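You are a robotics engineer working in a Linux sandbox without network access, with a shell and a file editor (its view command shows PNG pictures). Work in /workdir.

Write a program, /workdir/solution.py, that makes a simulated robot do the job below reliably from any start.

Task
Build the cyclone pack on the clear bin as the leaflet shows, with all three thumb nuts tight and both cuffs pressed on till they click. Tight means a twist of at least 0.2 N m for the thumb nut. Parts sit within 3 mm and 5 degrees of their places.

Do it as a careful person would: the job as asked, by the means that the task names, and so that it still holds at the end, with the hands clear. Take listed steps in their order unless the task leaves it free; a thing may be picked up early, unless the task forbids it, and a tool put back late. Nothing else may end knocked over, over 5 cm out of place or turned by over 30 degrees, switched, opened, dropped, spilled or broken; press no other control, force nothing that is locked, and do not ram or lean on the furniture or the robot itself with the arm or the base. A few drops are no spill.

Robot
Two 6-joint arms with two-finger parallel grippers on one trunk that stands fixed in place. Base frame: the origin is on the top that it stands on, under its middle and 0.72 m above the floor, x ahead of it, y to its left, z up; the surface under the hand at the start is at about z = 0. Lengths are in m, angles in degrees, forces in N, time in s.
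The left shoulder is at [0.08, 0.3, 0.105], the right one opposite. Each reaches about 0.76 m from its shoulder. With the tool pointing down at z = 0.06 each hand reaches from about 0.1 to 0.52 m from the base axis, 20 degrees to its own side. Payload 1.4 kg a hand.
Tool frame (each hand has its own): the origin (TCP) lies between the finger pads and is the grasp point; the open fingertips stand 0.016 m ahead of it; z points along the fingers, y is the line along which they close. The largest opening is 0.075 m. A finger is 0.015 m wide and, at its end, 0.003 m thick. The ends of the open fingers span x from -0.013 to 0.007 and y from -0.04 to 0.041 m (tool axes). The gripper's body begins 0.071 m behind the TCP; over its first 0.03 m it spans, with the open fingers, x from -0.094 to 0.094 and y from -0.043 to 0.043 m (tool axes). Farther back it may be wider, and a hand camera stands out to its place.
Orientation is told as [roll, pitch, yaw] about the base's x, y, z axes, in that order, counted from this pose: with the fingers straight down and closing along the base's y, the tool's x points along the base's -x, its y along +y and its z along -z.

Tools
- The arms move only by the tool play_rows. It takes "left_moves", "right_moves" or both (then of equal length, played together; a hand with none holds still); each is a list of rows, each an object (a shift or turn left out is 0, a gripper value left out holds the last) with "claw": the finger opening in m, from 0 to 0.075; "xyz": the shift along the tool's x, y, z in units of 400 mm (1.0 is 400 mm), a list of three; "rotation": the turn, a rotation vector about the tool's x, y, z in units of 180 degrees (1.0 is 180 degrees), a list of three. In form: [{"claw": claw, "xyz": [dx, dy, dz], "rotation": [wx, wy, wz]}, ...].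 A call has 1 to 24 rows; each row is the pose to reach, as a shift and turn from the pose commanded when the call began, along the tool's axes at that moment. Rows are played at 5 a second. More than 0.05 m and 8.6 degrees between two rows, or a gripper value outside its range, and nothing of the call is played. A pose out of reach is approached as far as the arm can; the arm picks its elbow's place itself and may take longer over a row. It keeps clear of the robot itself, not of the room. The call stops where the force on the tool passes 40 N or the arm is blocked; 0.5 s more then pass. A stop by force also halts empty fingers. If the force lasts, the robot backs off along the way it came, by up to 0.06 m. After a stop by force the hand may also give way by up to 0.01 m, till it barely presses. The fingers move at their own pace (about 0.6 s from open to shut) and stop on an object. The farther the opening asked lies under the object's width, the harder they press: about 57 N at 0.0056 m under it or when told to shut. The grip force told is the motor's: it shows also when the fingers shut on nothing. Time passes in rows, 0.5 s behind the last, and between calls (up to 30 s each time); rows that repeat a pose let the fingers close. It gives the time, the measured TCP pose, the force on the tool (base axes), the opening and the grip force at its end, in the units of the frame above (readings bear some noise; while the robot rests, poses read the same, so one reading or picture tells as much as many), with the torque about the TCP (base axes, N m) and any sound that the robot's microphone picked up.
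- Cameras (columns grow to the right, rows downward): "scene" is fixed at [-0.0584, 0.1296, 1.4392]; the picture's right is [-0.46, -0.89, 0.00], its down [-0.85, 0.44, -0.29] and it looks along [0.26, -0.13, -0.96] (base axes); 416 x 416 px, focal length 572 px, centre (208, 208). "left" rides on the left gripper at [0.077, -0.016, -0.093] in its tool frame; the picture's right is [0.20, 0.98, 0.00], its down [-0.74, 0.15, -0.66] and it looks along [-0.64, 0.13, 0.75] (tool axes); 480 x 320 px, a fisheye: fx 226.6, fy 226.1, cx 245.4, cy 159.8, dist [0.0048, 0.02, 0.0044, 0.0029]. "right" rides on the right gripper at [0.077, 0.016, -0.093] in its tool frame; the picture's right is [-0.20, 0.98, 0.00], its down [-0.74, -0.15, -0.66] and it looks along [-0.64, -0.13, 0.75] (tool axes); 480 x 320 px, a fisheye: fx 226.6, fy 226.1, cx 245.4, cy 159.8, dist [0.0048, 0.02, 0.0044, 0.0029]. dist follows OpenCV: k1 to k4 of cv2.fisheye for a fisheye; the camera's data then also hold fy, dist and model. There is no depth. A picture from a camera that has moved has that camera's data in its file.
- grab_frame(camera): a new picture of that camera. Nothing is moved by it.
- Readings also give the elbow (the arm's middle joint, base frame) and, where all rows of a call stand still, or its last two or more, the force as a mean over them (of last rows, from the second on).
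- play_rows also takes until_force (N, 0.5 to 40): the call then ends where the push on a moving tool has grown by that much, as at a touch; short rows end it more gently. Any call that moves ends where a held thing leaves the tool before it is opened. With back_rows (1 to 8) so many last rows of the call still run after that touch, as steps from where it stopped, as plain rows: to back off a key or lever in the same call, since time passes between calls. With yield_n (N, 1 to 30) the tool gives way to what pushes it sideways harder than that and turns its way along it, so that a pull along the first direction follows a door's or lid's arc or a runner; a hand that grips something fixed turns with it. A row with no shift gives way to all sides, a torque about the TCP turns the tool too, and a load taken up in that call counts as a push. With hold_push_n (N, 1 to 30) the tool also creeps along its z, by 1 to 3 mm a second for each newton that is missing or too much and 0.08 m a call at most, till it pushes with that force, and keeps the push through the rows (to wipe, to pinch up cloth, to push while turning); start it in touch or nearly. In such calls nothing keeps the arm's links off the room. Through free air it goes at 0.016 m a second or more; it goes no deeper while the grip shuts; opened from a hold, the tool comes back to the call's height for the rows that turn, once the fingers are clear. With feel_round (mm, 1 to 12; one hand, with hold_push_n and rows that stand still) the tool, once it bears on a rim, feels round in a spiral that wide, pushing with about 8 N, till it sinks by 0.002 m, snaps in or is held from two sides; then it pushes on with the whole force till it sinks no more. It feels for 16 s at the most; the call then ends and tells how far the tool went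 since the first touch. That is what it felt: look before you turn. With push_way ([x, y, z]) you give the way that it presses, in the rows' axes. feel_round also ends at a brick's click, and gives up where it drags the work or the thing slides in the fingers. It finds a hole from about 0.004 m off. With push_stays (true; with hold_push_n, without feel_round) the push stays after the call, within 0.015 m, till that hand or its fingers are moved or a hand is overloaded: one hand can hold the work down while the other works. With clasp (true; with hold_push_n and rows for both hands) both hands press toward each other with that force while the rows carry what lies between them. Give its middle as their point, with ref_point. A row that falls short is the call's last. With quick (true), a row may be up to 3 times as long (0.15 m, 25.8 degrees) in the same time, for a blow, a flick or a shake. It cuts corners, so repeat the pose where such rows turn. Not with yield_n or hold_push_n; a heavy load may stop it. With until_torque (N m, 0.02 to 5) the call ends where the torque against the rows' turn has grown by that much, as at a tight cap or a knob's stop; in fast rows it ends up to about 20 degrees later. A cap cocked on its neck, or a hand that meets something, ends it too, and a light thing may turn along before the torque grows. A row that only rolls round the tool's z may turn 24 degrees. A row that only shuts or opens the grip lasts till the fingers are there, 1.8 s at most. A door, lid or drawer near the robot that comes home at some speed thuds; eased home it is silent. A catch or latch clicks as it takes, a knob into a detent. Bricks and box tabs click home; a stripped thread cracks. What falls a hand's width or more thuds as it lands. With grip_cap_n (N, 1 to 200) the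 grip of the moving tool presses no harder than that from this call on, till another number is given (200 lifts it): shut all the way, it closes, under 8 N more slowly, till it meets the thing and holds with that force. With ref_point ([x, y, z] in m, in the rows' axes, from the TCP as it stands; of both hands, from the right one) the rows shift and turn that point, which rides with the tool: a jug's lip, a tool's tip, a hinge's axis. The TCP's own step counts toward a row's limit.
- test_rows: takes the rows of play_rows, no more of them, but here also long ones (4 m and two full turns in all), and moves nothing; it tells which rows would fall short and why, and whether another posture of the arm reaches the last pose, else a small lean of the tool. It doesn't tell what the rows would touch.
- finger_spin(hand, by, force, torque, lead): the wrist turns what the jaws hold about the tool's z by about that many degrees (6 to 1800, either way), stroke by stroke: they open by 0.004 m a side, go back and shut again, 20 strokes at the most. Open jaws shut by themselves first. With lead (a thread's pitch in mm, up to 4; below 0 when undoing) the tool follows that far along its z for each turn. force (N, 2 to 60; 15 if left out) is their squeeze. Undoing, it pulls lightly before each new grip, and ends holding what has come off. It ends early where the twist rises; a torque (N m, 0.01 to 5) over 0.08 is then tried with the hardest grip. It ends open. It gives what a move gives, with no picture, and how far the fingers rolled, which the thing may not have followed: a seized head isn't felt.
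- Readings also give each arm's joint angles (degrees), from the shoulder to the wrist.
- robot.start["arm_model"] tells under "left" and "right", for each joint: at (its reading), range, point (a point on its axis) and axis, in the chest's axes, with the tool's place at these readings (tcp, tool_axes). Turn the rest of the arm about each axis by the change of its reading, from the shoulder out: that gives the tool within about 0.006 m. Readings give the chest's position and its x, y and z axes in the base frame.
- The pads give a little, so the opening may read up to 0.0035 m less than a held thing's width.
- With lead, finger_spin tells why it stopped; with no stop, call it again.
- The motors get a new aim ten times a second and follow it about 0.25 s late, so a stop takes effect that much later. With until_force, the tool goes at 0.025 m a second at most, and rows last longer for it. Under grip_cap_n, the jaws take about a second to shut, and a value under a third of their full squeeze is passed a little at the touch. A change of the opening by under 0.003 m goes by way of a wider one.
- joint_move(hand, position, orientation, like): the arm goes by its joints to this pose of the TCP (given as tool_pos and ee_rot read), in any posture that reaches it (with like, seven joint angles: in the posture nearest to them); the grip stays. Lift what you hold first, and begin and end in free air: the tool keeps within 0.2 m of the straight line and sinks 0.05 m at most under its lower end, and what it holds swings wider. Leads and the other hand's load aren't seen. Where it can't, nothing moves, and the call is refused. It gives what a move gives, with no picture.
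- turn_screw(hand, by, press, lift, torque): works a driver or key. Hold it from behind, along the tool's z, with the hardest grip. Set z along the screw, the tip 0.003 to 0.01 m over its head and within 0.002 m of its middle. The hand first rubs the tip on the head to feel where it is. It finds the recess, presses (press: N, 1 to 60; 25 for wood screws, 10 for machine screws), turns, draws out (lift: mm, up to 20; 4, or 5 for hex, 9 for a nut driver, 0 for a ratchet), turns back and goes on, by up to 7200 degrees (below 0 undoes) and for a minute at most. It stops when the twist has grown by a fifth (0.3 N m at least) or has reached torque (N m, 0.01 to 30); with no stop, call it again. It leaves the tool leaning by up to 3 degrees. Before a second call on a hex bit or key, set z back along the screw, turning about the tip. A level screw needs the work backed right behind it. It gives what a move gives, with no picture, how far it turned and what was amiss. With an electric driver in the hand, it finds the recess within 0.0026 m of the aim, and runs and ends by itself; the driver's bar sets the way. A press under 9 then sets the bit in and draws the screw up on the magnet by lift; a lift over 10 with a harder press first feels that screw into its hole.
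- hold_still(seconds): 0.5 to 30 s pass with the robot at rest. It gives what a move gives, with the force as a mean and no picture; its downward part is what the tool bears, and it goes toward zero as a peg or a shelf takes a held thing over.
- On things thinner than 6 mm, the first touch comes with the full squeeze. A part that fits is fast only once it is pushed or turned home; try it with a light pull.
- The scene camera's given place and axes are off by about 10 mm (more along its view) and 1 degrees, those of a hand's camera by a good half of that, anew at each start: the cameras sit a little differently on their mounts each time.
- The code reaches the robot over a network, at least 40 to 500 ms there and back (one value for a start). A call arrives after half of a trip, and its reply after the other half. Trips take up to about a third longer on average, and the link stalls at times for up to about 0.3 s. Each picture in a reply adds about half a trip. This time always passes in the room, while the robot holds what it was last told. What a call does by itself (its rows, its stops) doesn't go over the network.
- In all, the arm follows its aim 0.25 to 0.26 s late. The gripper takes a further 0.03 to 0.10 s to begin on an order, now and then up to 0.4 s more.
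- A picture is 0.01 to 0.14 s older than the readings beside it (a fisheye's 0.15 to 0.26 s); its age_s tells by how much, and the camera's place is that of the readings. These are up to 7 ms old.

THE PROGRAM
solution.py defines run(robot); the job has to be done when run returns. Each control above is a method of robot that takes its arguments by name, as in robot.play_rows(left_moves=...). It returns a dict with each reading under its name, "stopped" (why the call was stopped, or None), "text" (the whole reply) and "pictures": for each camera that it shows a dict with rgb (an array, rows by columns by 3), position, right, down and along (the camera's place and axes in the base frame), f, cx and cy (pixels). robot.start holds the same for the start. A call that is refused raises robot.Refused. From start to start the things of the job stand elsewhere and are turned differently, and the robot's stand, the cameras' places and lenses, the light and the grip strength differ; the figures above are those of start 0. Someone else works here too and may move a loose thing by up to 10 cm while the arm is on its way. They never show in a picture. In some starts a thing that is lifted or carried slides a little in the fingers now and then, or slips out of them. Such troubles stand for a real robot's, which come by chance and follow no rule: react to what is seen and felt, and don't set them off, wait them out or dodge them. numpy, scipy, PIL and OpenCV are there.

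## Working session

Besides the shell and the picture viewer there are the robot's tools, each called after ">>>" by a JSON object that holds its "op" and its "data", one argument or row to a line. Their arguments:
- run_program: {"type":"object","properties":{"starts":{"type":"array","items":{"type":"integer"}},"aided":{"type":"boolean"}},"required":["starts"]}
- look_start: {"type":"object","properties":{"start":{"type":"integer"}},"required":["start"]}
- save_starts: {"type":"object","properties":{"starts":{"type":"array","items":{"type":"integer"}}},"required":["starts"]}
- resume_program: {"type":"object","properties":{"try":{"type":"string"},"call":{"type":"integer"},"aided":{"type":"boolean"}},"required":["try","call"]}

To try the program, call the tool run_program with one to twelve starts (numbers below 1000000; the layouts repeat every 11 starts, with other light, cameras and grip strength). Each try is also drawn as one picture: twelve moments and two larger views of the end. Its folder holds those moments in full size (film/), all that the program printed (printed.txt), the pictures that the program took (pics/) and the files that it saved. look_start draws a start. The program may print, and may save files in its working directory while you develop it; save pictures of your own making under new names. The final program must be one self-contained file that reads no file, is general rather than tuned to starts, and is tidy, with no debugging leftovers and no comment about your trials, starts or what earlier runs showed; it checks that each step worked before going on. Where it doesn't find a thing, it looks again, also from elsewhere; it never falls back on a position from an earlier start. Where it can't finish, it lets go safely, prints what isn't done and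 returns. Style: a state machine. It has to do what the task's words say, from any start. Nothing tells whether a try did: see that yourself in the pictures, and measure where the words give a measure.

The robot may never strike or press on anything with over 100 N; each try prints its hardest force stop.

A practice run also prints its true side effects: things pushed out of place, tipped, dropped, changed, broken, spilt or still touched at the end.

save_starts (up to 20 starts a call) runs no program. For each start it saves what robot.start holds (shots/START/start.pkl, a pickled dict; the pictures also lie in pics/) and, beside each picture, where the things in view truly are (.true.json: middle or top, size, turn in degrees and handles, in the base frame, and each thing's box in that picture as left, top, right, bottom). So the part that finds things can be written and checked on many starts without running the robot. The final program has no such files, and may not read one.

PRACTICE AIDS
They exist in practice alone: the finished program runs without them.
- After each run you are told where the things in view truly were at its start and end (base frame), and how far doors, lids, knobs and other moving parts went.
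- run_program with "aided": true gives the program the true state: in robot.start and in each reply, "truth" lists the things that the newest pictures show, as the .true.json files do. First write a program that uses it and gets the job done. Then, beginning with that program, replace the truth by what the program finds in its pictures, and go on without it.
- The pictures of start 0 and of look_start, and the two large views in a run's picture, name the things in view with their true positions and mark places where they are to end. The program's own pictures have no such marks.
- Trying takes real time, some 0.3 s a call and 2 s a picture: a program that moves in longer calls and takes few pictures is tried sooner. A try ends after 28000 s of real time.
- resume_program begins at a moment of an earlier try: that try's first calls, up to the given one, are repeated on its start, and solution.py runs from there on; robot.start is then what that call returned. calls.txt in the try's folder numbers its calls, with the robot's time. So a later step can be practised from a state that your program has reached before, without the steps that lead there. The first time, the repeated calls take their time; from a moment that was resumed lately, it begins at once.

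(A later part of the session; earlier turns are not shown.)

View /workdir/runs/021_start0/film.png

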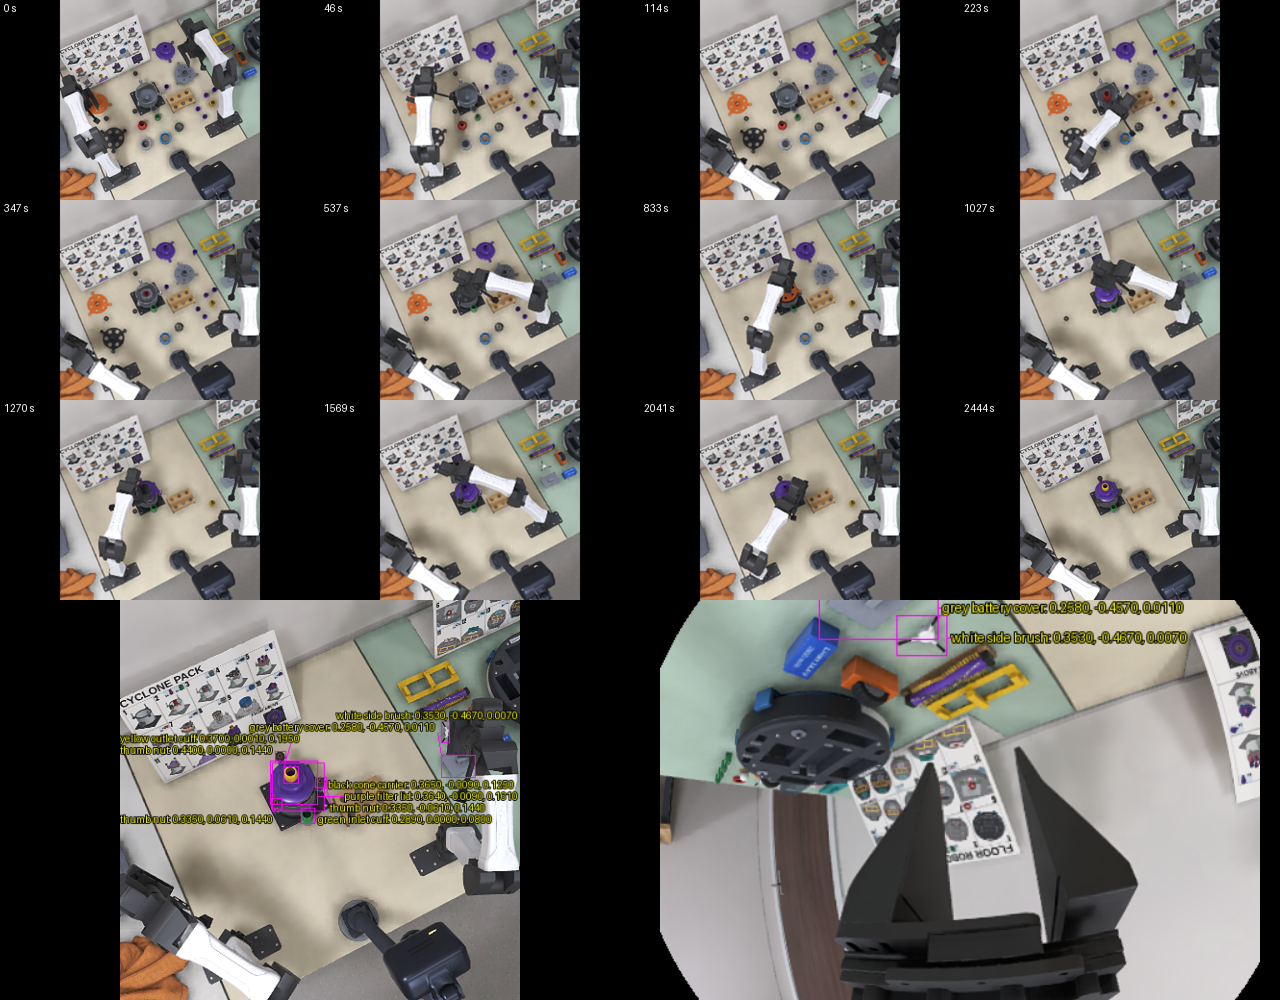

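```bash
cd /workdir; wc runs/021_start0/log.txt; head -230 runs/021_start0/log.txt | cut -c1-200
```

```text
 1145 15276 81629 runs/021_start0/log.txt
[0 0] == survey red dust tube cpu 1
[82 136]    fit adopt/fit nut q 0.22 21 [-1.  -0.7 -0.1  0.   0.   0. ]
[82 136]    stock 38 missing []
[82 136] == choose red dust tube cpu 37
[84 170]    approach True 118 right tilt 20 cost 0.19 room [43.7 15.2] aside [0. 0. 0.] at [243.2  89.    0. ]
[84 170] == pick red dust tube cpu 39
[85 170]    fit pick/fit tube q 0.67 141 [-0.2 -0.3 -0.1  0.   0.   0. ]
[90 178]    settle True [ 0.3  0.2 -0.3  0.1  0.   0.2]
[91 179]    grip 0.0 F[-0.5  0.1  1.1] M[-0.02  0.01 -0.02] o0.03
[92 182] == carry red dust tube cpu 39
[93 182]    fit check_held tube q 0.49 114 [ 0.3 -0.7  1.1 -0.4 -0.4  0.1]
[93 182]    fit check_held/<genexpr> tube q 0.5 111 [-0.  -0.6  1.4 -0.5 -0.6  1.3]
[93 182]    fit check_held/<genexpr> tube q 0.51 112 [-0.  -0.6  1.4 -0.5 -0.6  1.1]
[93 182]    fit check_held/<genexpr> tube q 0.33 114 [-1.6 -0.5  1.2 -0.6 -2.4 -1.4]
[93 182]    fit check_held/<genexpr> tube q 0.22 125 [ -4.3  -0.   -9.1  -0.7 -11.1  -6. ]
[96 190] == insert red dust tube cpu 40
[98 193]    fit check_held tube q 0.14 111 [ 0.3  0.5  0.2  0.2 -0.7 -0. ]
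[98 193]    fit check_held/<genexpr> tube q 0.18 112 [ 2.4 -0.2 -2.1 -0.5 -4.  -0.4]
[98 193]    fit check_held/<genexpr> tube q 0.34 118 [ 0.3  0.4 -6.4  0.5 -0.8 -0.6]
[98 193]    fit check_held/<genexpr> tube q 0.34 118 [ 0.1  0.4 -6.3  0.5 -0.8 -0.6]
[98 193]    fit check_held/<genexpr> tube q 0.34 118 [ 0.1  0.4 -6.4  0.6 -0.8 -0.6]
[98 193]    fit pack_shift bin q 0.47 390 [-0.5  0.3  0.5  0.1  0.   0. ]
[103 200]    settle False [ 0.3  0.5  2.7  0.  -0.2  0.1]
[104 201]      step [ 0.7  0.6 13.7  0.  -0.1  0.1] [0.4 0.8 0.8]
[105 202]      step [-0.1 -0.3  5.2 -0.2  0.   0.1] [0.6 0.5 0.6]
[106 203]      step [-0.1 -0.4  0.6 -0.  -0.1  0.1] [3.5 3.6 3.4]
[107 204]      step [-0.1 -0.3  0.2 -0.  -0.1  0.1] [0.6 1.5 5.7]
[108 206]      step [-0.2 -0.4 -0.8  0.1 -0.2  0.1] [-1.3 -1.9  6.4]
[109 207]    lowered [-0.1 -0.3  0.3  0.2 -0.3  0.1] F[1.8 1.3 1.7] M[ 0.    0.04 -0.02] o0.0296
[109 207] == release red dust tube cpu 40
[110 208]    grip 0.039 F[1.1 1.1 1.1] M[-0.05  0.02  0.03] o0.0395
[112 211]    fit pack_shift bin q 0.47 433 [-0.2  0.1 -0.2  0.  -0.  -0. ]
[112 211]    fit release tube q 0.63 136 [ 0.7  0.3  0.5  0.4 -0.6  0. ]
[112 211] == tick_off red dust tube cpu 40
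[112 211] PRINT Done: red dust tube.
[112 211] == choose green inlet cuff cpu 40
[116 223]    approach True 36 left tilt 26 cost 0.84 room [15.2  9.6] aside [0. 0. 0.] at [248.8  -3.3   0. ]
[116 223] == pick green inlet cuff cpu 43
[117 223]    fit pick/fit green q 0.53 87 [-0.3 -0.1  0.3  0.   0.   0. ]
[121 229]    settle True [-0.5  0.6 -1.1 -0.1 -0.1  0.1]
[122 230]    grip 0.0 F[ 0.4  0.7 -0.6] M[ 0.   -0.02  0.  ] o0.031
[123 233] == carry green inlet cuff cpu 43
[124 233]    fit check_held green q 0.59 59 [-0.6  0.3  1.1 -0.   0.4  0. ]
[124 233]    fit check_held/<genexpr> green q 0.61 60 [-1.2  0.3  1.4 -0.   0.3  0.7]
[124 233]    fit check_held/<genexpr> green q 0.53 60 [-0.8  0.2  1.2 -0.1  0.3  0.2]
[124 233]    fit check_held/<genexpr> green q 0.3 67 [-2.7 -0.  -5.8 -0.2  4.7  0.7]
[124 233]    fit check_held/<genexpr> green q 0.25 69 [-2.7  0.  -6.4  0.1  0.5  0. ]
[126 237] == insert green inlet cuff cpu 44
[128 238]    fit check_held green q 0.68 60 [-0.4  0.2  0.   0.1 -0.2  0. ]
[128 238]    fit check_held/<genexpr> green q 0.69 60 [-0.6  0.2  0.1  0.3 -0.2 -0.1]
[128 238]    fit check_held/<genexpr> green q 0.69 59 [-0.6  0.2  0.1  0.3 -0.2 -0.1]
[128 238]    fit check_held/<genexpr> green q 0.3 68 [-0.9  0.2 -7.8 -0.1  4.3  0.2]
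[128 238]    fit check_held/<genexpr> green q 0.31 69 [-1.9  0.  -7.9  0.1  0.1  0. ]
[128 238]    fit pack_shift tube q 0.48 486 [ 0.2  0.3  0.7  0.   0.  -0. ]
[130 241]    settle True [-0.1  0.3  0.7 -0.2 -0.1 -0.2]
[131 242]      step [ 0.9 -0.6  9.1  0.1  0.1 -0.2] [-0.3 -0.4  2.2]
[132 243]      step [ 0.8 -0.4  8.4 -0.2 -0.1 -0.3] [ 0.2 -0.2  6.1]
[133 244]      step [ 0.3 -0.4  7.4 -0.5 -0.2 -0.4] [-0.9 -0.4  8.9]
[134 246]    lowered [-0.4  0.5  6.2 -0.4 -0.1 -0.6] F[0.  0.6 0.7] M[ 0.02 -0.01 -0.01] o0.031
[134 246] PRINT The green inlet cuff sticks 6 mm above its seat.
[136 247]    fit check_held green q 0.69 59 [-0.   0.   0.4  0.1  0.3 -0. ]
[136 247]    fit check_held/<genexpr> green q 0.7 59 [-0.1  0.   0.5  0.2  0.3 -0.2]
[136 247]    fit check_held/<genexpr> green q 0.69 59 [-0.1  0.   0.5  0.2  0.3 -0.2]
[136 247]    fit check_held/<genexpr> green q 0.27 69 [-1.3 -0.1 -7.  -0.2  4.7  0.9]
[136 247]    fit check_held/<genexpr> green q 0.3 68 [-0.7  0.  -8.1  0.1  2.8 -0.1]
[136 247]    fit pack_shift tube q 0.48 481 [ 0.  -0.4  0.6  0.   0.  -0.1]
[138 250]    settle True [-0.   0.1 -0.4 -0.   0.3 -0. ]
[139 251]      step [ 0.4 -0.5  9.6 -0.   0.  -0.1] [ 0.  -1.4  2. ]
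[140 252]      step [-0.2  0.   8.4 -0.3 -0.3 -0.1] [-0.9 -0.6  4.3]
[141 254]    text: ['heard: snap']
[141 254]      step [-0.7  0.7  1.2 -0.1 -0.2 -0.2] [ 0.6 -3.4  5.1]
[142 255]      step [-0.5  0.9  0.8 -0.  -0.2 -0.1] [-1.3 -1.   8.8]
[143 256]      step [-0.   0.8  0.4 -0.4 -0.7  0. ] [-1.7 -1.3  8.5]
[144 257]    lowered [ 0.3  0.9  0.8 -0.5 -0.9  0.1] F[-2.6  0.5 -1.1] M[ 0.25 -0.06  0.14] o0.0309
[144 257] == click green inlet cuff cpu 44
[145 258]    press 0 [ 0.3  0.9  0.8 -0.5 -0.9  0.2] F[-0.6 -1.4  1.4] M[ 0.24 -0.04  0.13] o0.0309
[145 258] == release green inlet cuff cpu 44
[146 260]    grip 0.038 F[0.  0.3 0. ] M[ 0.03  0.01 -0.02] o0.0381
[148 261]    fit pack_shift tube q 0.47 510 [0.6 0.7 0.5 0.  0.  0. ]
[148 261]    fit release green q 0.47 87 [-1.   0.2  0.6  0.2  0.6  0. ]
[148 261] == tick_off green inlet cuff cpu 44
[148 261] PRINT Done: green inlet cuff.
[148 261] == choose mesh shroud cpu 44
[152 276]    approach True 104 right tilt 20 cost 0.24 room [29.3 10.8] aside [0. 0. 0.] at [147.2 115.8   0. ]
[152 276] == pick mesh shroud cpu 49
[153 276]    fit pick/fit shroud q 0.47 167 [-0.4 -0.2 -0.2  0.   0.   0. ]
[159 285]    settle False [-0.3 -1.1 -1.3 -0.3  0.1  0.1]
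[160 286]    grip 0.0 F[0.5 0.3 0.5] M[ 0.   -0.01  0.  ] o0.0547
[161 288] == carry mesh shroud cpu 49
[162 288]    fit check_held shroud q 0.49 140 [ 0.5 -0.3  0.5  0.  -1.2 -0.1]
[162 288]    fit check_held/<genexpr> shroud q 0.49 139 [ 0.4 -0.2  0.6  0.  -1.2 -1.4]
[162 288]    fit check_held/<genexpr> shroud q 0.49 141 [ 0.4 -0.2  0.6  0.1 -1.4 -1.4]
[162 288]    fit check_held/<genexpr> shroud q 0.29 148 [ 0.8 -0.2 -8.   0.1  1.  -1.4]
[162 288]    fit check_held/<genexpr> shroud q 0.3 150 [ 0.2 -0.1 -8.5  0.1 -1.1 -1. ]
[164 294] == insert mesh shroud cpu 49
[166 295]    fit check_held shroud q 0.46 139 [ 0.8  0.1 -0.3 -0.   1.6  0. ]
[166 295]    fit check_held/<genexpr> shroud q 0.47 138 [ 1.5 -0.  -0.8 -0.1  1.5 -0.1]
[166 295]    fit check_held/<genexpr> shroud q 0.39 141 [ 0.2  0.  -0.7  0.  -0.7  0.2]
[166 295]    fit check_held/<genexpr> shroud q 0.3 147 [-0.8  0.1 -5.  -0.  -1.7  1.1]
[166 295]    fit check_held/<genexpr> shroud q 0.27 149 [-0.2  0.1 -9.2 -0.1  0.5  1.5]
[166 295]    fit pack_shift green q 0.48 399 [-0.4  0.   0.4 -0.1 -0.  -0.2]
[171 302]    settle False [ 0.   0.3  2.7  0.2 -0.2 -0.1]
[172 303]      step [ 0.3  1.1 52.4  0.1 -0.  -0.1] [1.5 2.3 1. ]
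[173 304]      step [-0.   0.8 43.5 -0.   0.1 -0.1] [3.5 2.5 1.4]
[174 306]      step [-0.3  0.  36.8 -0.2  0.1  0.2] [1.  1.5 0.7]
[175 307]      step [-0.7 -0.5 29.5 -0.1  0.   0.2] [3.2 2.4 1.8]
[176 308]      step [-0.4 -0.2 22.6 -0.1  0.   0.2] [2.3 0.9 0.8]
[177 309]      step [-0.1  0.1 15.5  0.1 -0.1  0. ] [0.5 1.5 0.9]
[178 311]      step [ 0.  -0.9  6.8  0.1 -0.1 -0.1] [-0.8 -1.  -0.6]
[179 312]      step [ 0.2 -0.8  2.9  0.1 -0.1 -0.1] [-0.5 -1.7 -0.1]
[180 313]      step [ 1.5  0.6  0.6  0.3 -0.3 -0.1] [2.3 1.9 0.8]
[181 314]      step [ 1.   0.2 -0.6  0.4 -0.3 -0.1] [1.4 0.7 5.1]
[182 315]      step [ 1.   0.1 -0.8  0.6 -0.6 -0.1] [1.5 2.4 7. ]
[183 316]    lowered [ 1.3 -0.  -0.5  0.6 -0.6 -0.1] F[-2.9 -2.4 -0.5] M[ 0.01  0.02 -0.02] o0.0547
[183 316] == release mesh shroud cpu 49
[184 318]    grip 0.063 F[-0.1  0.9  0. ] M[-0.02  0.02  0.03] o0.0625
[186 320]    fit pack_shift green q 0.49 457 [-0.3  0.2  0.   0.   0.  -0.1]
[186 320]    fit release shroud q 0.5 120 [ 0.5 -0.6 -1.9 -2.4  1.  -0. ]
[186 320] == tick_off mesh shroud cpu 49
[186 320] PRINT Done: mesh shroud.
[186 320] == choose black cone carrier cpu 49
[188 326]    approach True 54 right tilt 32 cost 0.52 room [55.9 32.5] aside [0. 0. 0.] at [256.4 252.1   0. ]
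[188 326] == pick black cone carrier cpu 51
[189 326]    fit pick/fit carrier q 0.61 287 [-0.5 -0.9 -0.1  0.   0.  -0.1]
[195 335]    settle False [ 0.2  1.1  2.9  0.4 -0.1 -0.2]
[196 336]    grip 0.031 F[-1.3 -1.9 -1.3] M[ 0.03 -0.02  0.  ] o0.0309
[197 338] PRINT Setback: the fingers did not get hold of the black cone carrier.
[197 338] == search black cone carrier cpu 52
[219 375]    fit take_stock/fit sleeve q 0.67 83 [ 1.  -0.2  0.2  0.   0.   0. ]
[219 375]    fit take_stock/fit cone q 0.49 18 [0.2 0.  0.1 0.  0.  0. ]
[219 375]    stock 6 missing []
[219 375] == choose black cone carrier cpu 58
[224 391]    approach True 55 right tilt 32 cost 0.52 room [56.  32.5] aside [0. 0. 0.] at [256.4 251.8  -0.8]
[224 391] == pick black cone carrier cpu 59
[225 391]    fit pick/fit carrier q 0.6 298 [-0.2 -0.1  0.3  0.   0.  -0.2]
[231 400]    settle False [-0.1  1.1  4.6  0.5 -0.2  0. ]
[232 401]    grip 0.031 F[0.5 0.3 1.1] M[-0.02  0.   -0.02] o0.0309
[233 403] PRINT Setback: the fingers did not get hold of the black cone carrier.
[233 403] == search black cone carrier cpu 59
[255 440]    fit take_stock/fit sleeve q 0.69 83 [ 0.3 -0.4  0.5  0.   0.   0. ]
[255 440]    fit take_stock/fit cone q 0.45 18 [0.3 0.  0.2 0.  0.  0. ]
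[255 440]    stock 6 missing []
[255 440] == choose black cone carrier cpu 65
[260 456]    approach True 55 right tilt 32 cost 0.52 room [56.  32.5] aside [0. 0. 0.] at [256.3 251.8  -0.2]
[260 456] == pick black cone carrier cpu 67
[261 456]    fit pick/fit carrier q 0.61 302 [-0.4 -0.   0.   0.   0.  -0.1]
[265 462]    settle True [ 0.5 -0.1 -0.1  0.   0.  -0.1]
[266 464]    grip 0.0 F[-0.3 -0.2 -1.3] M[ 0.    0.02 -0.01] o0.0148
[267 466] == carry black cone carrier cpu 67
[268 466]    fit check_held carrier q 0.58 314 [ 0.2 -0.2  0.8 -0.1 -0.1  0.1]
[268 466]    fit check_held/<genexpr> carrier q 0.58 314 [ 0.2 -0.2  0.8 -0.1 -0.1  0.1]
[268 466]    fit check_held/<genexpr> carrier q 0.59 314 [ 0.2 -0.2  0.8 -0.1 -0.   0.1]
[268 466]    fit check_held/<genexpr> carrier q 0.15 326 [-0.3 -0.1 -4.9 -0.1 -0.2 -0. ]
[268 466]    fit check_held/<genexpr> carrier q 0.11 331 [-0.7 -0.1 -9.5  0.3 -0.7 -0.1]
[270 472] == insert black cone carrier cpu 67
[272 473]    fit check_held carrier q 0.5 313 [ 0.3 -0.4 -0.4 -0.1  0.3 -0.2]
[272 473]    fit check_held/<genexpr> carrier q 0.5 313 [ 0.4 -0.4 -0.5 -0.1  0.2 -0.2]
[272 473]    fit check_held/<genexpr> carrier q 0.51 313 [ 0.4 -0.5 -0.5 -0.1  0.2 -0.2]
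[272 473]    fit check_held/<genexpr> carrier q 0.18 325 [-0.6 -0.2 -4.6 -0.7 -1.4 -0.3]
[272 473]    fit check_held/<genexpr> carrier q 0.14 329 [-0.9 -0.3 -8.3 -0.2 -2.3 -0.3]
[272 473]    fit pack_shift green q 0.42 210 [-0.1 -0.6  0.2  0.   0.   0. ]
[275 478]    settle True [ 0.3 -0.1 -0.2 -0.2  0.  -0.1]
[276 479]      step [ 0.8 -0.4 41.9  0.2 -0.2 -0.2] [0.9 0.7 0.4]
[277 480]      step [ 0.5 -0.9 36.2  0.3 -0.2 -0.2] [ 1.2  0.4 -0.1]
[278 481]      step [ 0.5 -0.7 29.5  0.3 -0.3 -0. ] [ 0.9  1.3 -0.1]
[279 482]      step [ 0.6 -0.4 25.5  0.4 -0.3 -0. ] [-0.7 -0.4 -1.4]
[280 484]      step [ 0.7 -0.4 18.1  0.3 -0.2 -0. ] [ 0.7 -0.1  0.7]
[281 485]      step [ 0.  -0.7 10.5  0.1 -0.   0. ] [0.9 0.6 0.2]
[282 486]      step [ 0.3 -0.5  4.3  0.1 -0.   0. ] [1.5 1.  1.7]
[283 487]      step [ 0.6 -0.   0.7  0.3 -0.3  0. ] [-3.1 -2.   0. ]
[284 488]      step [ 0.3  0.5  1.   0.5 -0.5  0. ] [3.  2.  5.5]
[285 490]      step [ 1.   1.5 -0.3  0.9 -1.   0.1] [2.  1.2 6.1]
[286 491]    lowered [ 0.8  1.6  0.4  1.  -1.   0.1] F[2.3 2.  3.4] M[ 0.   -0.07 -0.05] o0.0148
[286 491] == release black cone carrier cpu 68
[287 492]    grip 0.022 F[1.2 1.  1.8] M[-0.02  0.02  0.01] o0.0219
[289 494]    fit pack_shift green q 0.34 148 [-1.1 -0.2 -0.4  0.1 -0.  -0.2]
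[289 494]    fit release carrier q 0.53 277 [ 0.7  0.5  0.8 -0.1  0.3  0.2]
[289 494] == tick_off black cone carrier cpu 68
[289 494] PRINT Done: black cone carrier.
[289 494] == choose purple cone cpu 68
[291 512]    approach True 59 right tilt 20 cost 1.38 room [18.2  3.3] aside [0. 0. 0.] at [ 484.4 -357.5    0. ]
[291 512] == pick purple cone cpu 81
[292 512]    fit pick/fit cone q 0.67 85 [-0.2  0.1  0.2  0.   0.   0. ]
[298 521]    settle True [-0.2  0.1 -1.   0.   0.1 -0. ]
[299 522]    grip 0.0 F[-1.2 -0.3  0.1] M[-0.02  0.03 -0.02] o0.0229
[300 524] == carry purple cone cpu 81
[301 524]    fit check_held cone q 0.54 64 [ 0.6  0.7  1.   0.2 -0.6  0. ]
[301 524]    fit check_held/<genexpr> cone q 0.53 64 [ 0.4  0.7  1.2  0.3 -0.7  0.6]
[301 524]    fit check_held/<genexpr> cone q 0.54 63 [ 0.3  0.6  1.3  0.3 -0.7  0.6]
[301 524]    fit check_held/<genexpr> cone q 0.35 63 [ 3.1  0.3 -2.5  0.2 -1.6  1.2]
[301 524]    fit check_held/<genexpr> cone q 0.09 75 [ -1.9   0.  -12.1   0.   -4.1   0.1]
[303 529] == insert purple cone cpu 82
[305 531]    fit check_held cone q 0.49 66 [-0.9 -0.6 -0.3 -0.1 -0.5 -0.1]
[305 531]    fit check_held/<genexpr> cone q 0.5 66 [-1.9 -0.5  0.4 -0.1 -0.5 -2.1]
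[305 531]    fit check_held/<genexpr> cone q 0.5 65 [-1.9 -0.5  0.4 -0.1 -0.5 -2.2]
[305 531]    fit check_held/<genexpr> cone q 0.41 65 [ 1.6 -0.6 -2.9 -0.5  1.5 -1.2]
[305 531]    fit check_held/<genexpr> cone q 0.16 68 [-0.3  0.1 -7.   0.2 -3.2  0.8]
[305 531]    fit pack_shift carrier q 0.41 617 [-0.5  0.1  1.   0.   0.1 -0. ]
[307 534]    settle True [ 0.3  0.1  1.4  0.  -0.2  0.1]
[308 535]      step [-0.1  0.9 30.5  0.  -0.2  0.2] [1.6 1.8 2.1]
[309 536]      step [-1.3 -0.4 22.  -0.1 -0.2  0.2] [1.9 1.2 1. ]
[310 538]      step [-1.2 -0.  17.2 -0.1 -0.  -0.1] [-2.9 -2.1 -1.2]
[311 539]      step [-1.   0.2 11.4 -0.1 -0.  -0.1] [0.1 0.9 0.8]
[312 540]      step [-0.9 -0.   3.5  0.1 -0.1 -0.1] [2.7 4.3 1.6]
[313 541]      step [ 0.4  0.7  0.3  0.3 -0.3 -0.1] [1.  1.6 4.5]
[314 542]      step [ 0.9  0.6 -0.   0.6 -0.5 -0.1] [0.  2.1 4.6]
[315 544]      step [ 1.   0.7 -0.7  0.9 -0.7 -0.1] [-1.5 -1.2  5.4]
[316 545]    lowered [ 1.   0.7  0.2  1.  -0.8 -0.1] F[1.7 2.1 1.2] M[-0.05  0.    0.03] o0.0228
[316 545] == release purple cone cpu 82
[317 546]    grip 0.032 F[0.2 1.2 1.3] M[-0.03  0.03 -0.03] o0.032
[319 548]    fit pack_shift carrier q 0.45 647 [-0.1 -0.4  0.3  0.   0.1 -0.1]
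[319 548]    fit release cone q 0.64 60 [ 0.4 -0.1  1.3 -0.5 -0.9 -0. ]
[319 548] == tick_off purple cone cpu 82
[319 548] PRINT Done: purple cone.
[319 548] == choose purple cone cpu 82
[321 561]    approach True 45 right tilt 20 cost 1.55 room [26.4  3.3] aside [0. 0. 0.] at [ 240.5 -341.6    0. ]
[321 561] == pick purple cone cpu 89
[322 561]    fit pick/fit cone q 0.74 85 [0.3 0.1 0.1 0.  0.  0. ]
[325 566]    settle True [-0.3 -0.   0.2 -0.  -0.2 -0.2]
[326 567]    grip 0.0 F[-0.6  1.2  2.5] M[0.01 0.01 0.  ] o0.0243
[327 569] == carry purple cone cpu 89
[328 569]    fit check_held cone q 0.55 68 [-0.1  0.8  0.1  0.1 -0.4  0. ]
[328 569]    fit check_held/<genexpr> cone q 0.55 68 [-0.4  0.8  0.2  0.2 -0.6  0.7]
[328 569]    fit check_held/<genexpr> cone q 0.55 68 [-0.2  0.8  0.1  0.2 -0.5  0.7]
[328 569]    fit check_held/<genexpr> cone q 0.26 69 [ 1.2  0.3 -2.5  0.5 -1.6  1.8]
[328 569]    fit check_held/<genexpr> cone q 0.12 77 [ -1.4  -0.4 -12.4  -0.9  -8.1  -6. ]
[331 577] == insert purple cone cpu 90
[333 578]    fit check_held cone q 0.49 67 [-1.  -1.   0.5 -0.4 -0.1  0.1]
[333 578]    fit check_held/<genexpr> cone q 0.52 68 [-2.5 -0.8  1.6 -0.7 -0.6  0.7]
[333 578]    fit check_held/<genexpr> cone q 0.52 67 [-2.5 -0.8  1.7 -0.8 -0.5  0.7]
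```

```bash
cd /workdir; tail -n +231 runs/021_start0/log.txt | grep -v "genexpr\|  step \|== carry\|== pick\|== insert\|== release\|tick_off\| grip " | cut -c1-170 | awk '/Done: purple filter lid/{exit} {print}'
```

```text
[333 578]    fit pack_shift carrier q 0.45 671 [-0.4 -0.1  0.9 -0.1  0.  -0.1]
[335 581]    settle True [ 0.  -0.2  1.6 -0.2 -0.2  0.1]
[344 592]    lowered [ 0.8  1.3  0.3  1.  -1.1 -0. ] F[1.4 1.3 2.3] M[-0.02  0.05  0.02] o0.0243
[347 595]    fit pack_shift carrier q 0.44 690 [-0.3  0.   0.7 -0.2 -0.   0. ]
[347 595]    fit release cone q 0.65 60 [ 0.6  0.2  1.2 -0.2 -0.5 -0. ]
[347 595] PRINT Done: purple cone.
[347 595] == choose purple cone cpu 90
[349 609]    approach True 41 right tilt 20 cost 1.6 room [16.3  3.3] aside [0. 0. 0.] at [ 234.  -286.6    0. ]
[350 609]    fit pick/fit cone q 0.74 86 [0.2 0.2 0.  0.  0.  0. ]
[353 614]    settle True [-0.5 -0.4 -0.4  0.1 -0.  -0.1]
[356 618]    fit check_held cone q 0.65 68 [-0.2  0.1  0.4 -0.3 -0.7 -0. ]
[360 626]    fit check_held cone q 0.45 68 [-0.2 -0.   0.4 -0.1 -0.1  0. ]
[360 626]    fit pack_shift carrier q 0.33 666 [ 0.2  1.3  0.8 -0.2 -0.1  0.1]
[362 629]    settle True [ 0.3 -0.   1.7  0.2 -0.2 -0.1]
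[370 639]    lowered [-0.5  1.1  0.3  1.2 -0.8  0.2] F[1.1 1.4 3.2] M[-0.08  0.06 -0.02] o0.0244
[373 642]    fit pack_shift carrier q 0.37 639 [ 0.   1.5  0.1 -0.2 -0.  -0.1]
[373 642]    fit release cone q 0.66 60 [ 0.3  0.7  1.5 -0.7 -0.7  0. ]
[373 642] PRINT Done: purple cone.
[373 642] == choose purple cone cpu 101
[377 660]    approach True 75 left tilt 26 cost 1.6 room [16.1  3.4] aside [0. 0. 0.] at [ 187.2 -210.4    0. ]
[378 660]    fit pick/fit cone q 0.68 87 [ 0.6 -0.6  0.2  0.   0.   0. ]
[383 667]    settle True [ 0.   0.1 -1.1  0.3  0.   0. ]
[386 670]    fit check_held cone q 0.55 67 [-0.3  0.3  0.6 -0.1 -0.6 -0. ]
[390 678]    fit check_held cone q 0.56 67 [-0.6  0.1  0.1 -0.   0.5  0. ]
[390 678]    fit pack_shift carrier q 0.38 669 [ 0.5  0.7  0.4 -0.2  0.  -0. ]
[395 685]    settle False [ 1.3 -0.4  3.2 -0.4 -0.5  0.1]
[403 694]    lowered [ 0.6 -0.6  0.6 -0.5 -0.5 -0.1] F[ 0.7 -0.1  0.9] M[-0.01  0.03 -0.01] o0.0243
[406 697]    fit pack_shift carrier q 0.38 674 [ 0.4  0.7  1.  -0.1 -0.  -0.2]
[406 697]    fit release cone q 0.66 58 [ 0.  -0.1  1.   0.1 -1.  -0. ]
[406 697] PRINT Done: purple cone.
[406 697] == choose purple cone cpu 109
[410 710]    approach True 44 right tilt 26 cost 1.61 room [14.6  3.4] aside [0. 0. 0.] at [ 372.4 -120.1    0. ]
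[411 710]    fit pick/fit cone q 0.64 86 [-0.5  0.4  0.3  0.   0.   0. ]
[417 719]    settle False [-0.2  1.2 -1.2 -0.1 -0.1  0.3]
[420 722]    fit check_held cone q 0.61 68 [-0.1 -0.4  0.4 -0.2 -0.8  0. ]
[424 728]    fit check_held cone q 0.33 67 [ 0.2  1.  -1.1  0.2 -0.  -0.1]
[424 728]    fit pack_shift carrier q 0.34 451 [-0.7  0.8  1.1 -0.1  0.1 -0. ]
[429 735]    settle False [-0.6  0.7  3.   0.2 -0.2  0.1]
[438 746]    lowered [ 1.4  0.8 -1.   1.1 -1.2 -0.1] F[ 0.7 -0.6 -0.5] M[0.02 0.03 0.03] o0.0238
[441 750]    fit pack_shift carrier q 0.37 387 [ 0.   0.1  1.  -0.2  0.1  0.1]
[441 750]    fit release cone q 0.52 47 [-0.1 -0.4  0.1 -0.2  0.1 -0. ]
[441 750] PRINT Done: purple cone.
[441 750] == choose purple cone cpu 115
[446 764]    approach True 11 left tilt 38 cost 2.28 room [13.5  3.3] aside [0. 0. 0.] at [ 134.7 -222.3    0. ]
[447 764]    fit pick/fit cone q 0.64 88 [-0.8 -1.5  0.4  0.   0.   0. ]
[453 773]    settle False [-1.3 -0.1 -0.9  0.2  0.1 -0.2]
[456 776]    fit check_held cone q 0.52 73 [-0.7  0.3  0.5  0.2 -0.1 -0.1]
[460 784]    fit check_held cone q 0.44 73 [-0.3  0.1  0.1  0.1  0.3 -0.1]
[460 784]    fit pack_shift carrier q 0.37 496 [ 0.7  0.9  1.  -0.   0.   0. ]
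[465 791]    settle False [ 0.6  0.1  2.8 -0.2 -0.2  0.1]
[474 801]    lowered [ 1.  -1.4  0.1 -0.8 -0.7 -0. ] F[ 0.5 -0.7  1. ] M[0.09 0.06 0.02] o0.0241
[477 805]    fit pack_shift carrier q 0.4 426 [ 0.7  0.6  1.2 -0.1  0.   0. ]
[477 805]    fit release cone q 0.44 32 [-0.   0.1  0.3  0.2 -0.6  0. ]
[477 805] PRINT Done: purple cone.
[477 805] == choose orange gasket cpu 119
[479 812]    approach True 60 left tilt 20 cost 0.76 room [26.4  7.9] aside [-10.   0.   0.] at [467.  252.8   0. ]
[480 812]    fit pick/fit gasket q 0.64 288 [ 1.   0.2  0.4  0.   0.  -0.1]
[483 816]    settle True [ 0.1 -0.3 -0.5  0.2 -0.   0.1]
[485 819]    settle True [ 1.1  0.4 -2.2  0.   0.2 -0. ]
[487 821]    fit check_held gasket q 0.52 236 [0.1 0.6 0.3 0.1 0.  0. ]
[491 828]    fit check_held gasket q 0.25 239 [-0.4 -0.1 -0.8  0.  -1.7 -0.4]
[491 828]    fit pack_shift carrier q 0.38 324 [ 0.3  0.4  0.7 -0.1  0.1 -0.1]
[492 830]    settle True [-0.2 -0.2 -1.5  0.3  0.2 -0.1]
[499 838]    lowered [ 0.2 -0.1  0.3 -1.  -1.1  0.1] F[-0.4  0.7  0.6] M[0.02 0.02 0.03] o0.0237
[502 841]    fit pack_shift carrier q 0.41 276 [ 0.1  0.3  0.2 -0.1  0.1  0.1]
[502 841]    fit release gasket q 0.48 243 [ 0.1  0.1  0.3 -0.1 -0.  -0.2]
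[502 841] PRINT Done: orange gasket.
[502 841] == choose grey vortex plate cpu 124
[506 851]    approach True 56 right tilt 20 cost 0.73 room [54.5  7.1] aside [0. 0. 0.] at [ 403.2 -247.6    0. ]
[507 851]    fit pick/fit plate q 0.43 267 [ 0.2 -0.   0.2  0.   0.   0. ]
[512 858]    settle True [-0.3 -0.2 -0.3 -0.   0.4  0.1]
[515 862]    fit check_held plate q 0.47 220 [ 0.3  0.3 -0.5  0.1 -0.1 -0.1]
[519 870]    fit check_held plate q 0.5 219 [-0.1 -0.7 -0.  -0.1  0.  -0.1]
[519 870]    fit pack_shift carrier q 0.37 188 [-0.   0.4  0.5  0.  -0.  -0.2]
[523 875]    settle True [-0.1  0.1  1.2  0.2 -0.2 -0.1]
[530 883]    lowered [ 0.2  0.1 -0.2  0.6 -0.8  0.1] F[1.  1.  0.4] M[-0.06  0.07  0.02] o0.032
[533 887]    fit pack_shift carrier q 0.36 201 [-0.3  0.8 -0.1  0.  -0.  -0.1]
[533 887]    fit release plate q 0.43 247 [ 0.6  0.1  0.5 -0.1  0.1  0. ]
[533 887] PRINT Done: grey vortex plate.
[533 887] == choose white pleated filter cpu 127
[535 892]    approach True 86 right tilt 20 cost 0.51 room [28.4  9.2] aside [0. 0. 0.] at [149.2 -79.    0. ]
[536 892]    fit pick/fit filter q 0.46 121 [-0.4  0.5  0.3  0.   0.   0. ]
[539 897]    settle True [-0.2  0.4  0.5  0.1 -0.   0.1]
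[542 901]    fit check_held filter q 0.5 82 [ 0.6 -0.3  0.4 -0.1  0.2  0. ]
[546 906]    fit check_held filter q 0.52 83 [-0.3  0.7 -0.7  0.   0.2  0.1]
[546 906]    fit pack_shift carrier q 0.35 352 [-0.8  0.9  0.3 -0.1 -0.  -0.2]
[551 913]    settle False [ 0.3  0.7 -0.8 -0.1  0.1  0.1]
[558 921]    lowered [ 0.3 -0.8  0.8  1.1 -1.  -0.2] F[1.9 1.7 3.2] M[-0.07  0.04  0.  ] o0.0419
[561 924]    fit pack_shift carrier q 0.32 375 [-0.6  1.2  0.2 -0.1 -0.  -0.2]
[561 924]    fit release filter q 0.49 113 [-0.5 -0.8  0.9 -0.3  0.4  0. ]
[561 924] PRINT Done: white pleated filter.
[561 924] == choose blue foam sleeve cpu 130
[563 931]    approach True 70 right tilt 26 cost 0.58 room [19.7  9.6] aside [0. 0. 0.] at [130.3  12.6   0. ]
[564 931]    fit pick/fit sleeve q 0.72 156 [0.  0.1 0.2 0.  0.  0. ]
[567 936]    settle True [ 0.1  0.2  0.2  0.2 -0.1 -0. ]
[570 939]    fit check_held sleeve q 0.63 113 [ 0.6 -0.2  0.1 -0.1 -0.   0. ]
[574 946]    fit check_held sleeve q 0.58 120 [ 0.5  0.2 -1.   0.   0.2  0. ]
[574 946]    fit pack_shift carrier q 0.32 320 [-0.8  0.4  0.6  0.  -0.  -0.1]
[579 953]    settle False [ 0.4 -0.6 -1.2 -0.1 -0.1 -0.2]
[587 962]    lowered [ 0.4  0.  -0.5  0.6 -0.5 -0.1] F[ 0.  -0.2  0.7] M[-0.03  0.02  0.  ] o0.0569
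[590 965]    fit pack_shift carrier q 0.29 389 [-0.9  0.3  0.7  0.  -0.  -0.1]
[590 965]    fit release sleeve q 0.56 141 [ 0.4 -0.1  0.   0.6 -0.1 -0. ]
[590 965] PRINT Done: blue foam sleeve.
[590 965] == choose purple filter lid cpu 134
[592 972]    approach True 28 right tilt 26 cost 0.8 room [51.2  8.9] aside [0. 0. 0.] at [ 580.5 -220.7    0. ]
[593 972]    fit pick/fit lid q 0.45 223 [0.4 0.9 0.4 0.  0.  0. ]
[596 977]    settle True [-0.3 -0.7 -0.7 -0.1 -0.   0. ]
[599 980]    fit check_held lid q 0.51 205 [ 0.4 -0.2  1.2  0.1 -0.5  0.3]
[604 989]    fit check_held lid q 0.43 206 [-0.3  0.  -1.  -0.1  0.3 -0.1]
[604 989]    fit pack_shift carrier q 0.4 88 [-0.3  0.8 -0.3 -0.  -0.  -0.1]
[609 996]    settle False [-0.8 -0.1  1.8  0.1 -0.1  0.1]
[617 1006]    lowered [-0.4  0.   2.6  1.1 -1.2  0.1] F[-0.4 -1.7 -0.9] M[-0.05  0.02 -0.01] o0.0313
[618 1009]    press 12 [-2.1 -0.8 -1.2  0.6 -0.4  0.4] F[-0.4 -0.3 10.9] M[ 0.05 -0.01  0.07] o0.0313
[619 1012]    press 0 [-0.5 -0.1  4.2  1.1 -1.2  0.2] F[-0.3  0.9 -2.1] M[ 0.08 -0.11  0.04] o0.0313
[619 1012] PRINT The purple filter lid sticks 4 mm above its seat.
[621 1013]    fit check_held lid q 0.43 203 [-0.2  0.1 -0.1  0.1  0.9 -0.3]
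[621 1013]    fit pack_shift carrier q 0.33 112 [-0.9  0.6  0.   0.   0.   0. ]
[624 1018]    settle True [-0.  -0.2 -1.3 -0.2  0.1 -0.2]
[629 1023]    lowered [ 1.   0.7  1.6  1.4 -1.5 -0. ] F[2.7 3.1 3.9] M[-0.15  0.08  0.05] o0.0313
[632 1026]    fit pack_shift carrier q 0.39 107 [-0.3 -0.6  0.1  0.   0.  -0.1]
[632 1026]    fit release lid q 0.37 195 [ 1.  -0.3  1.1 -0.5 -0.1 -0.3]
```

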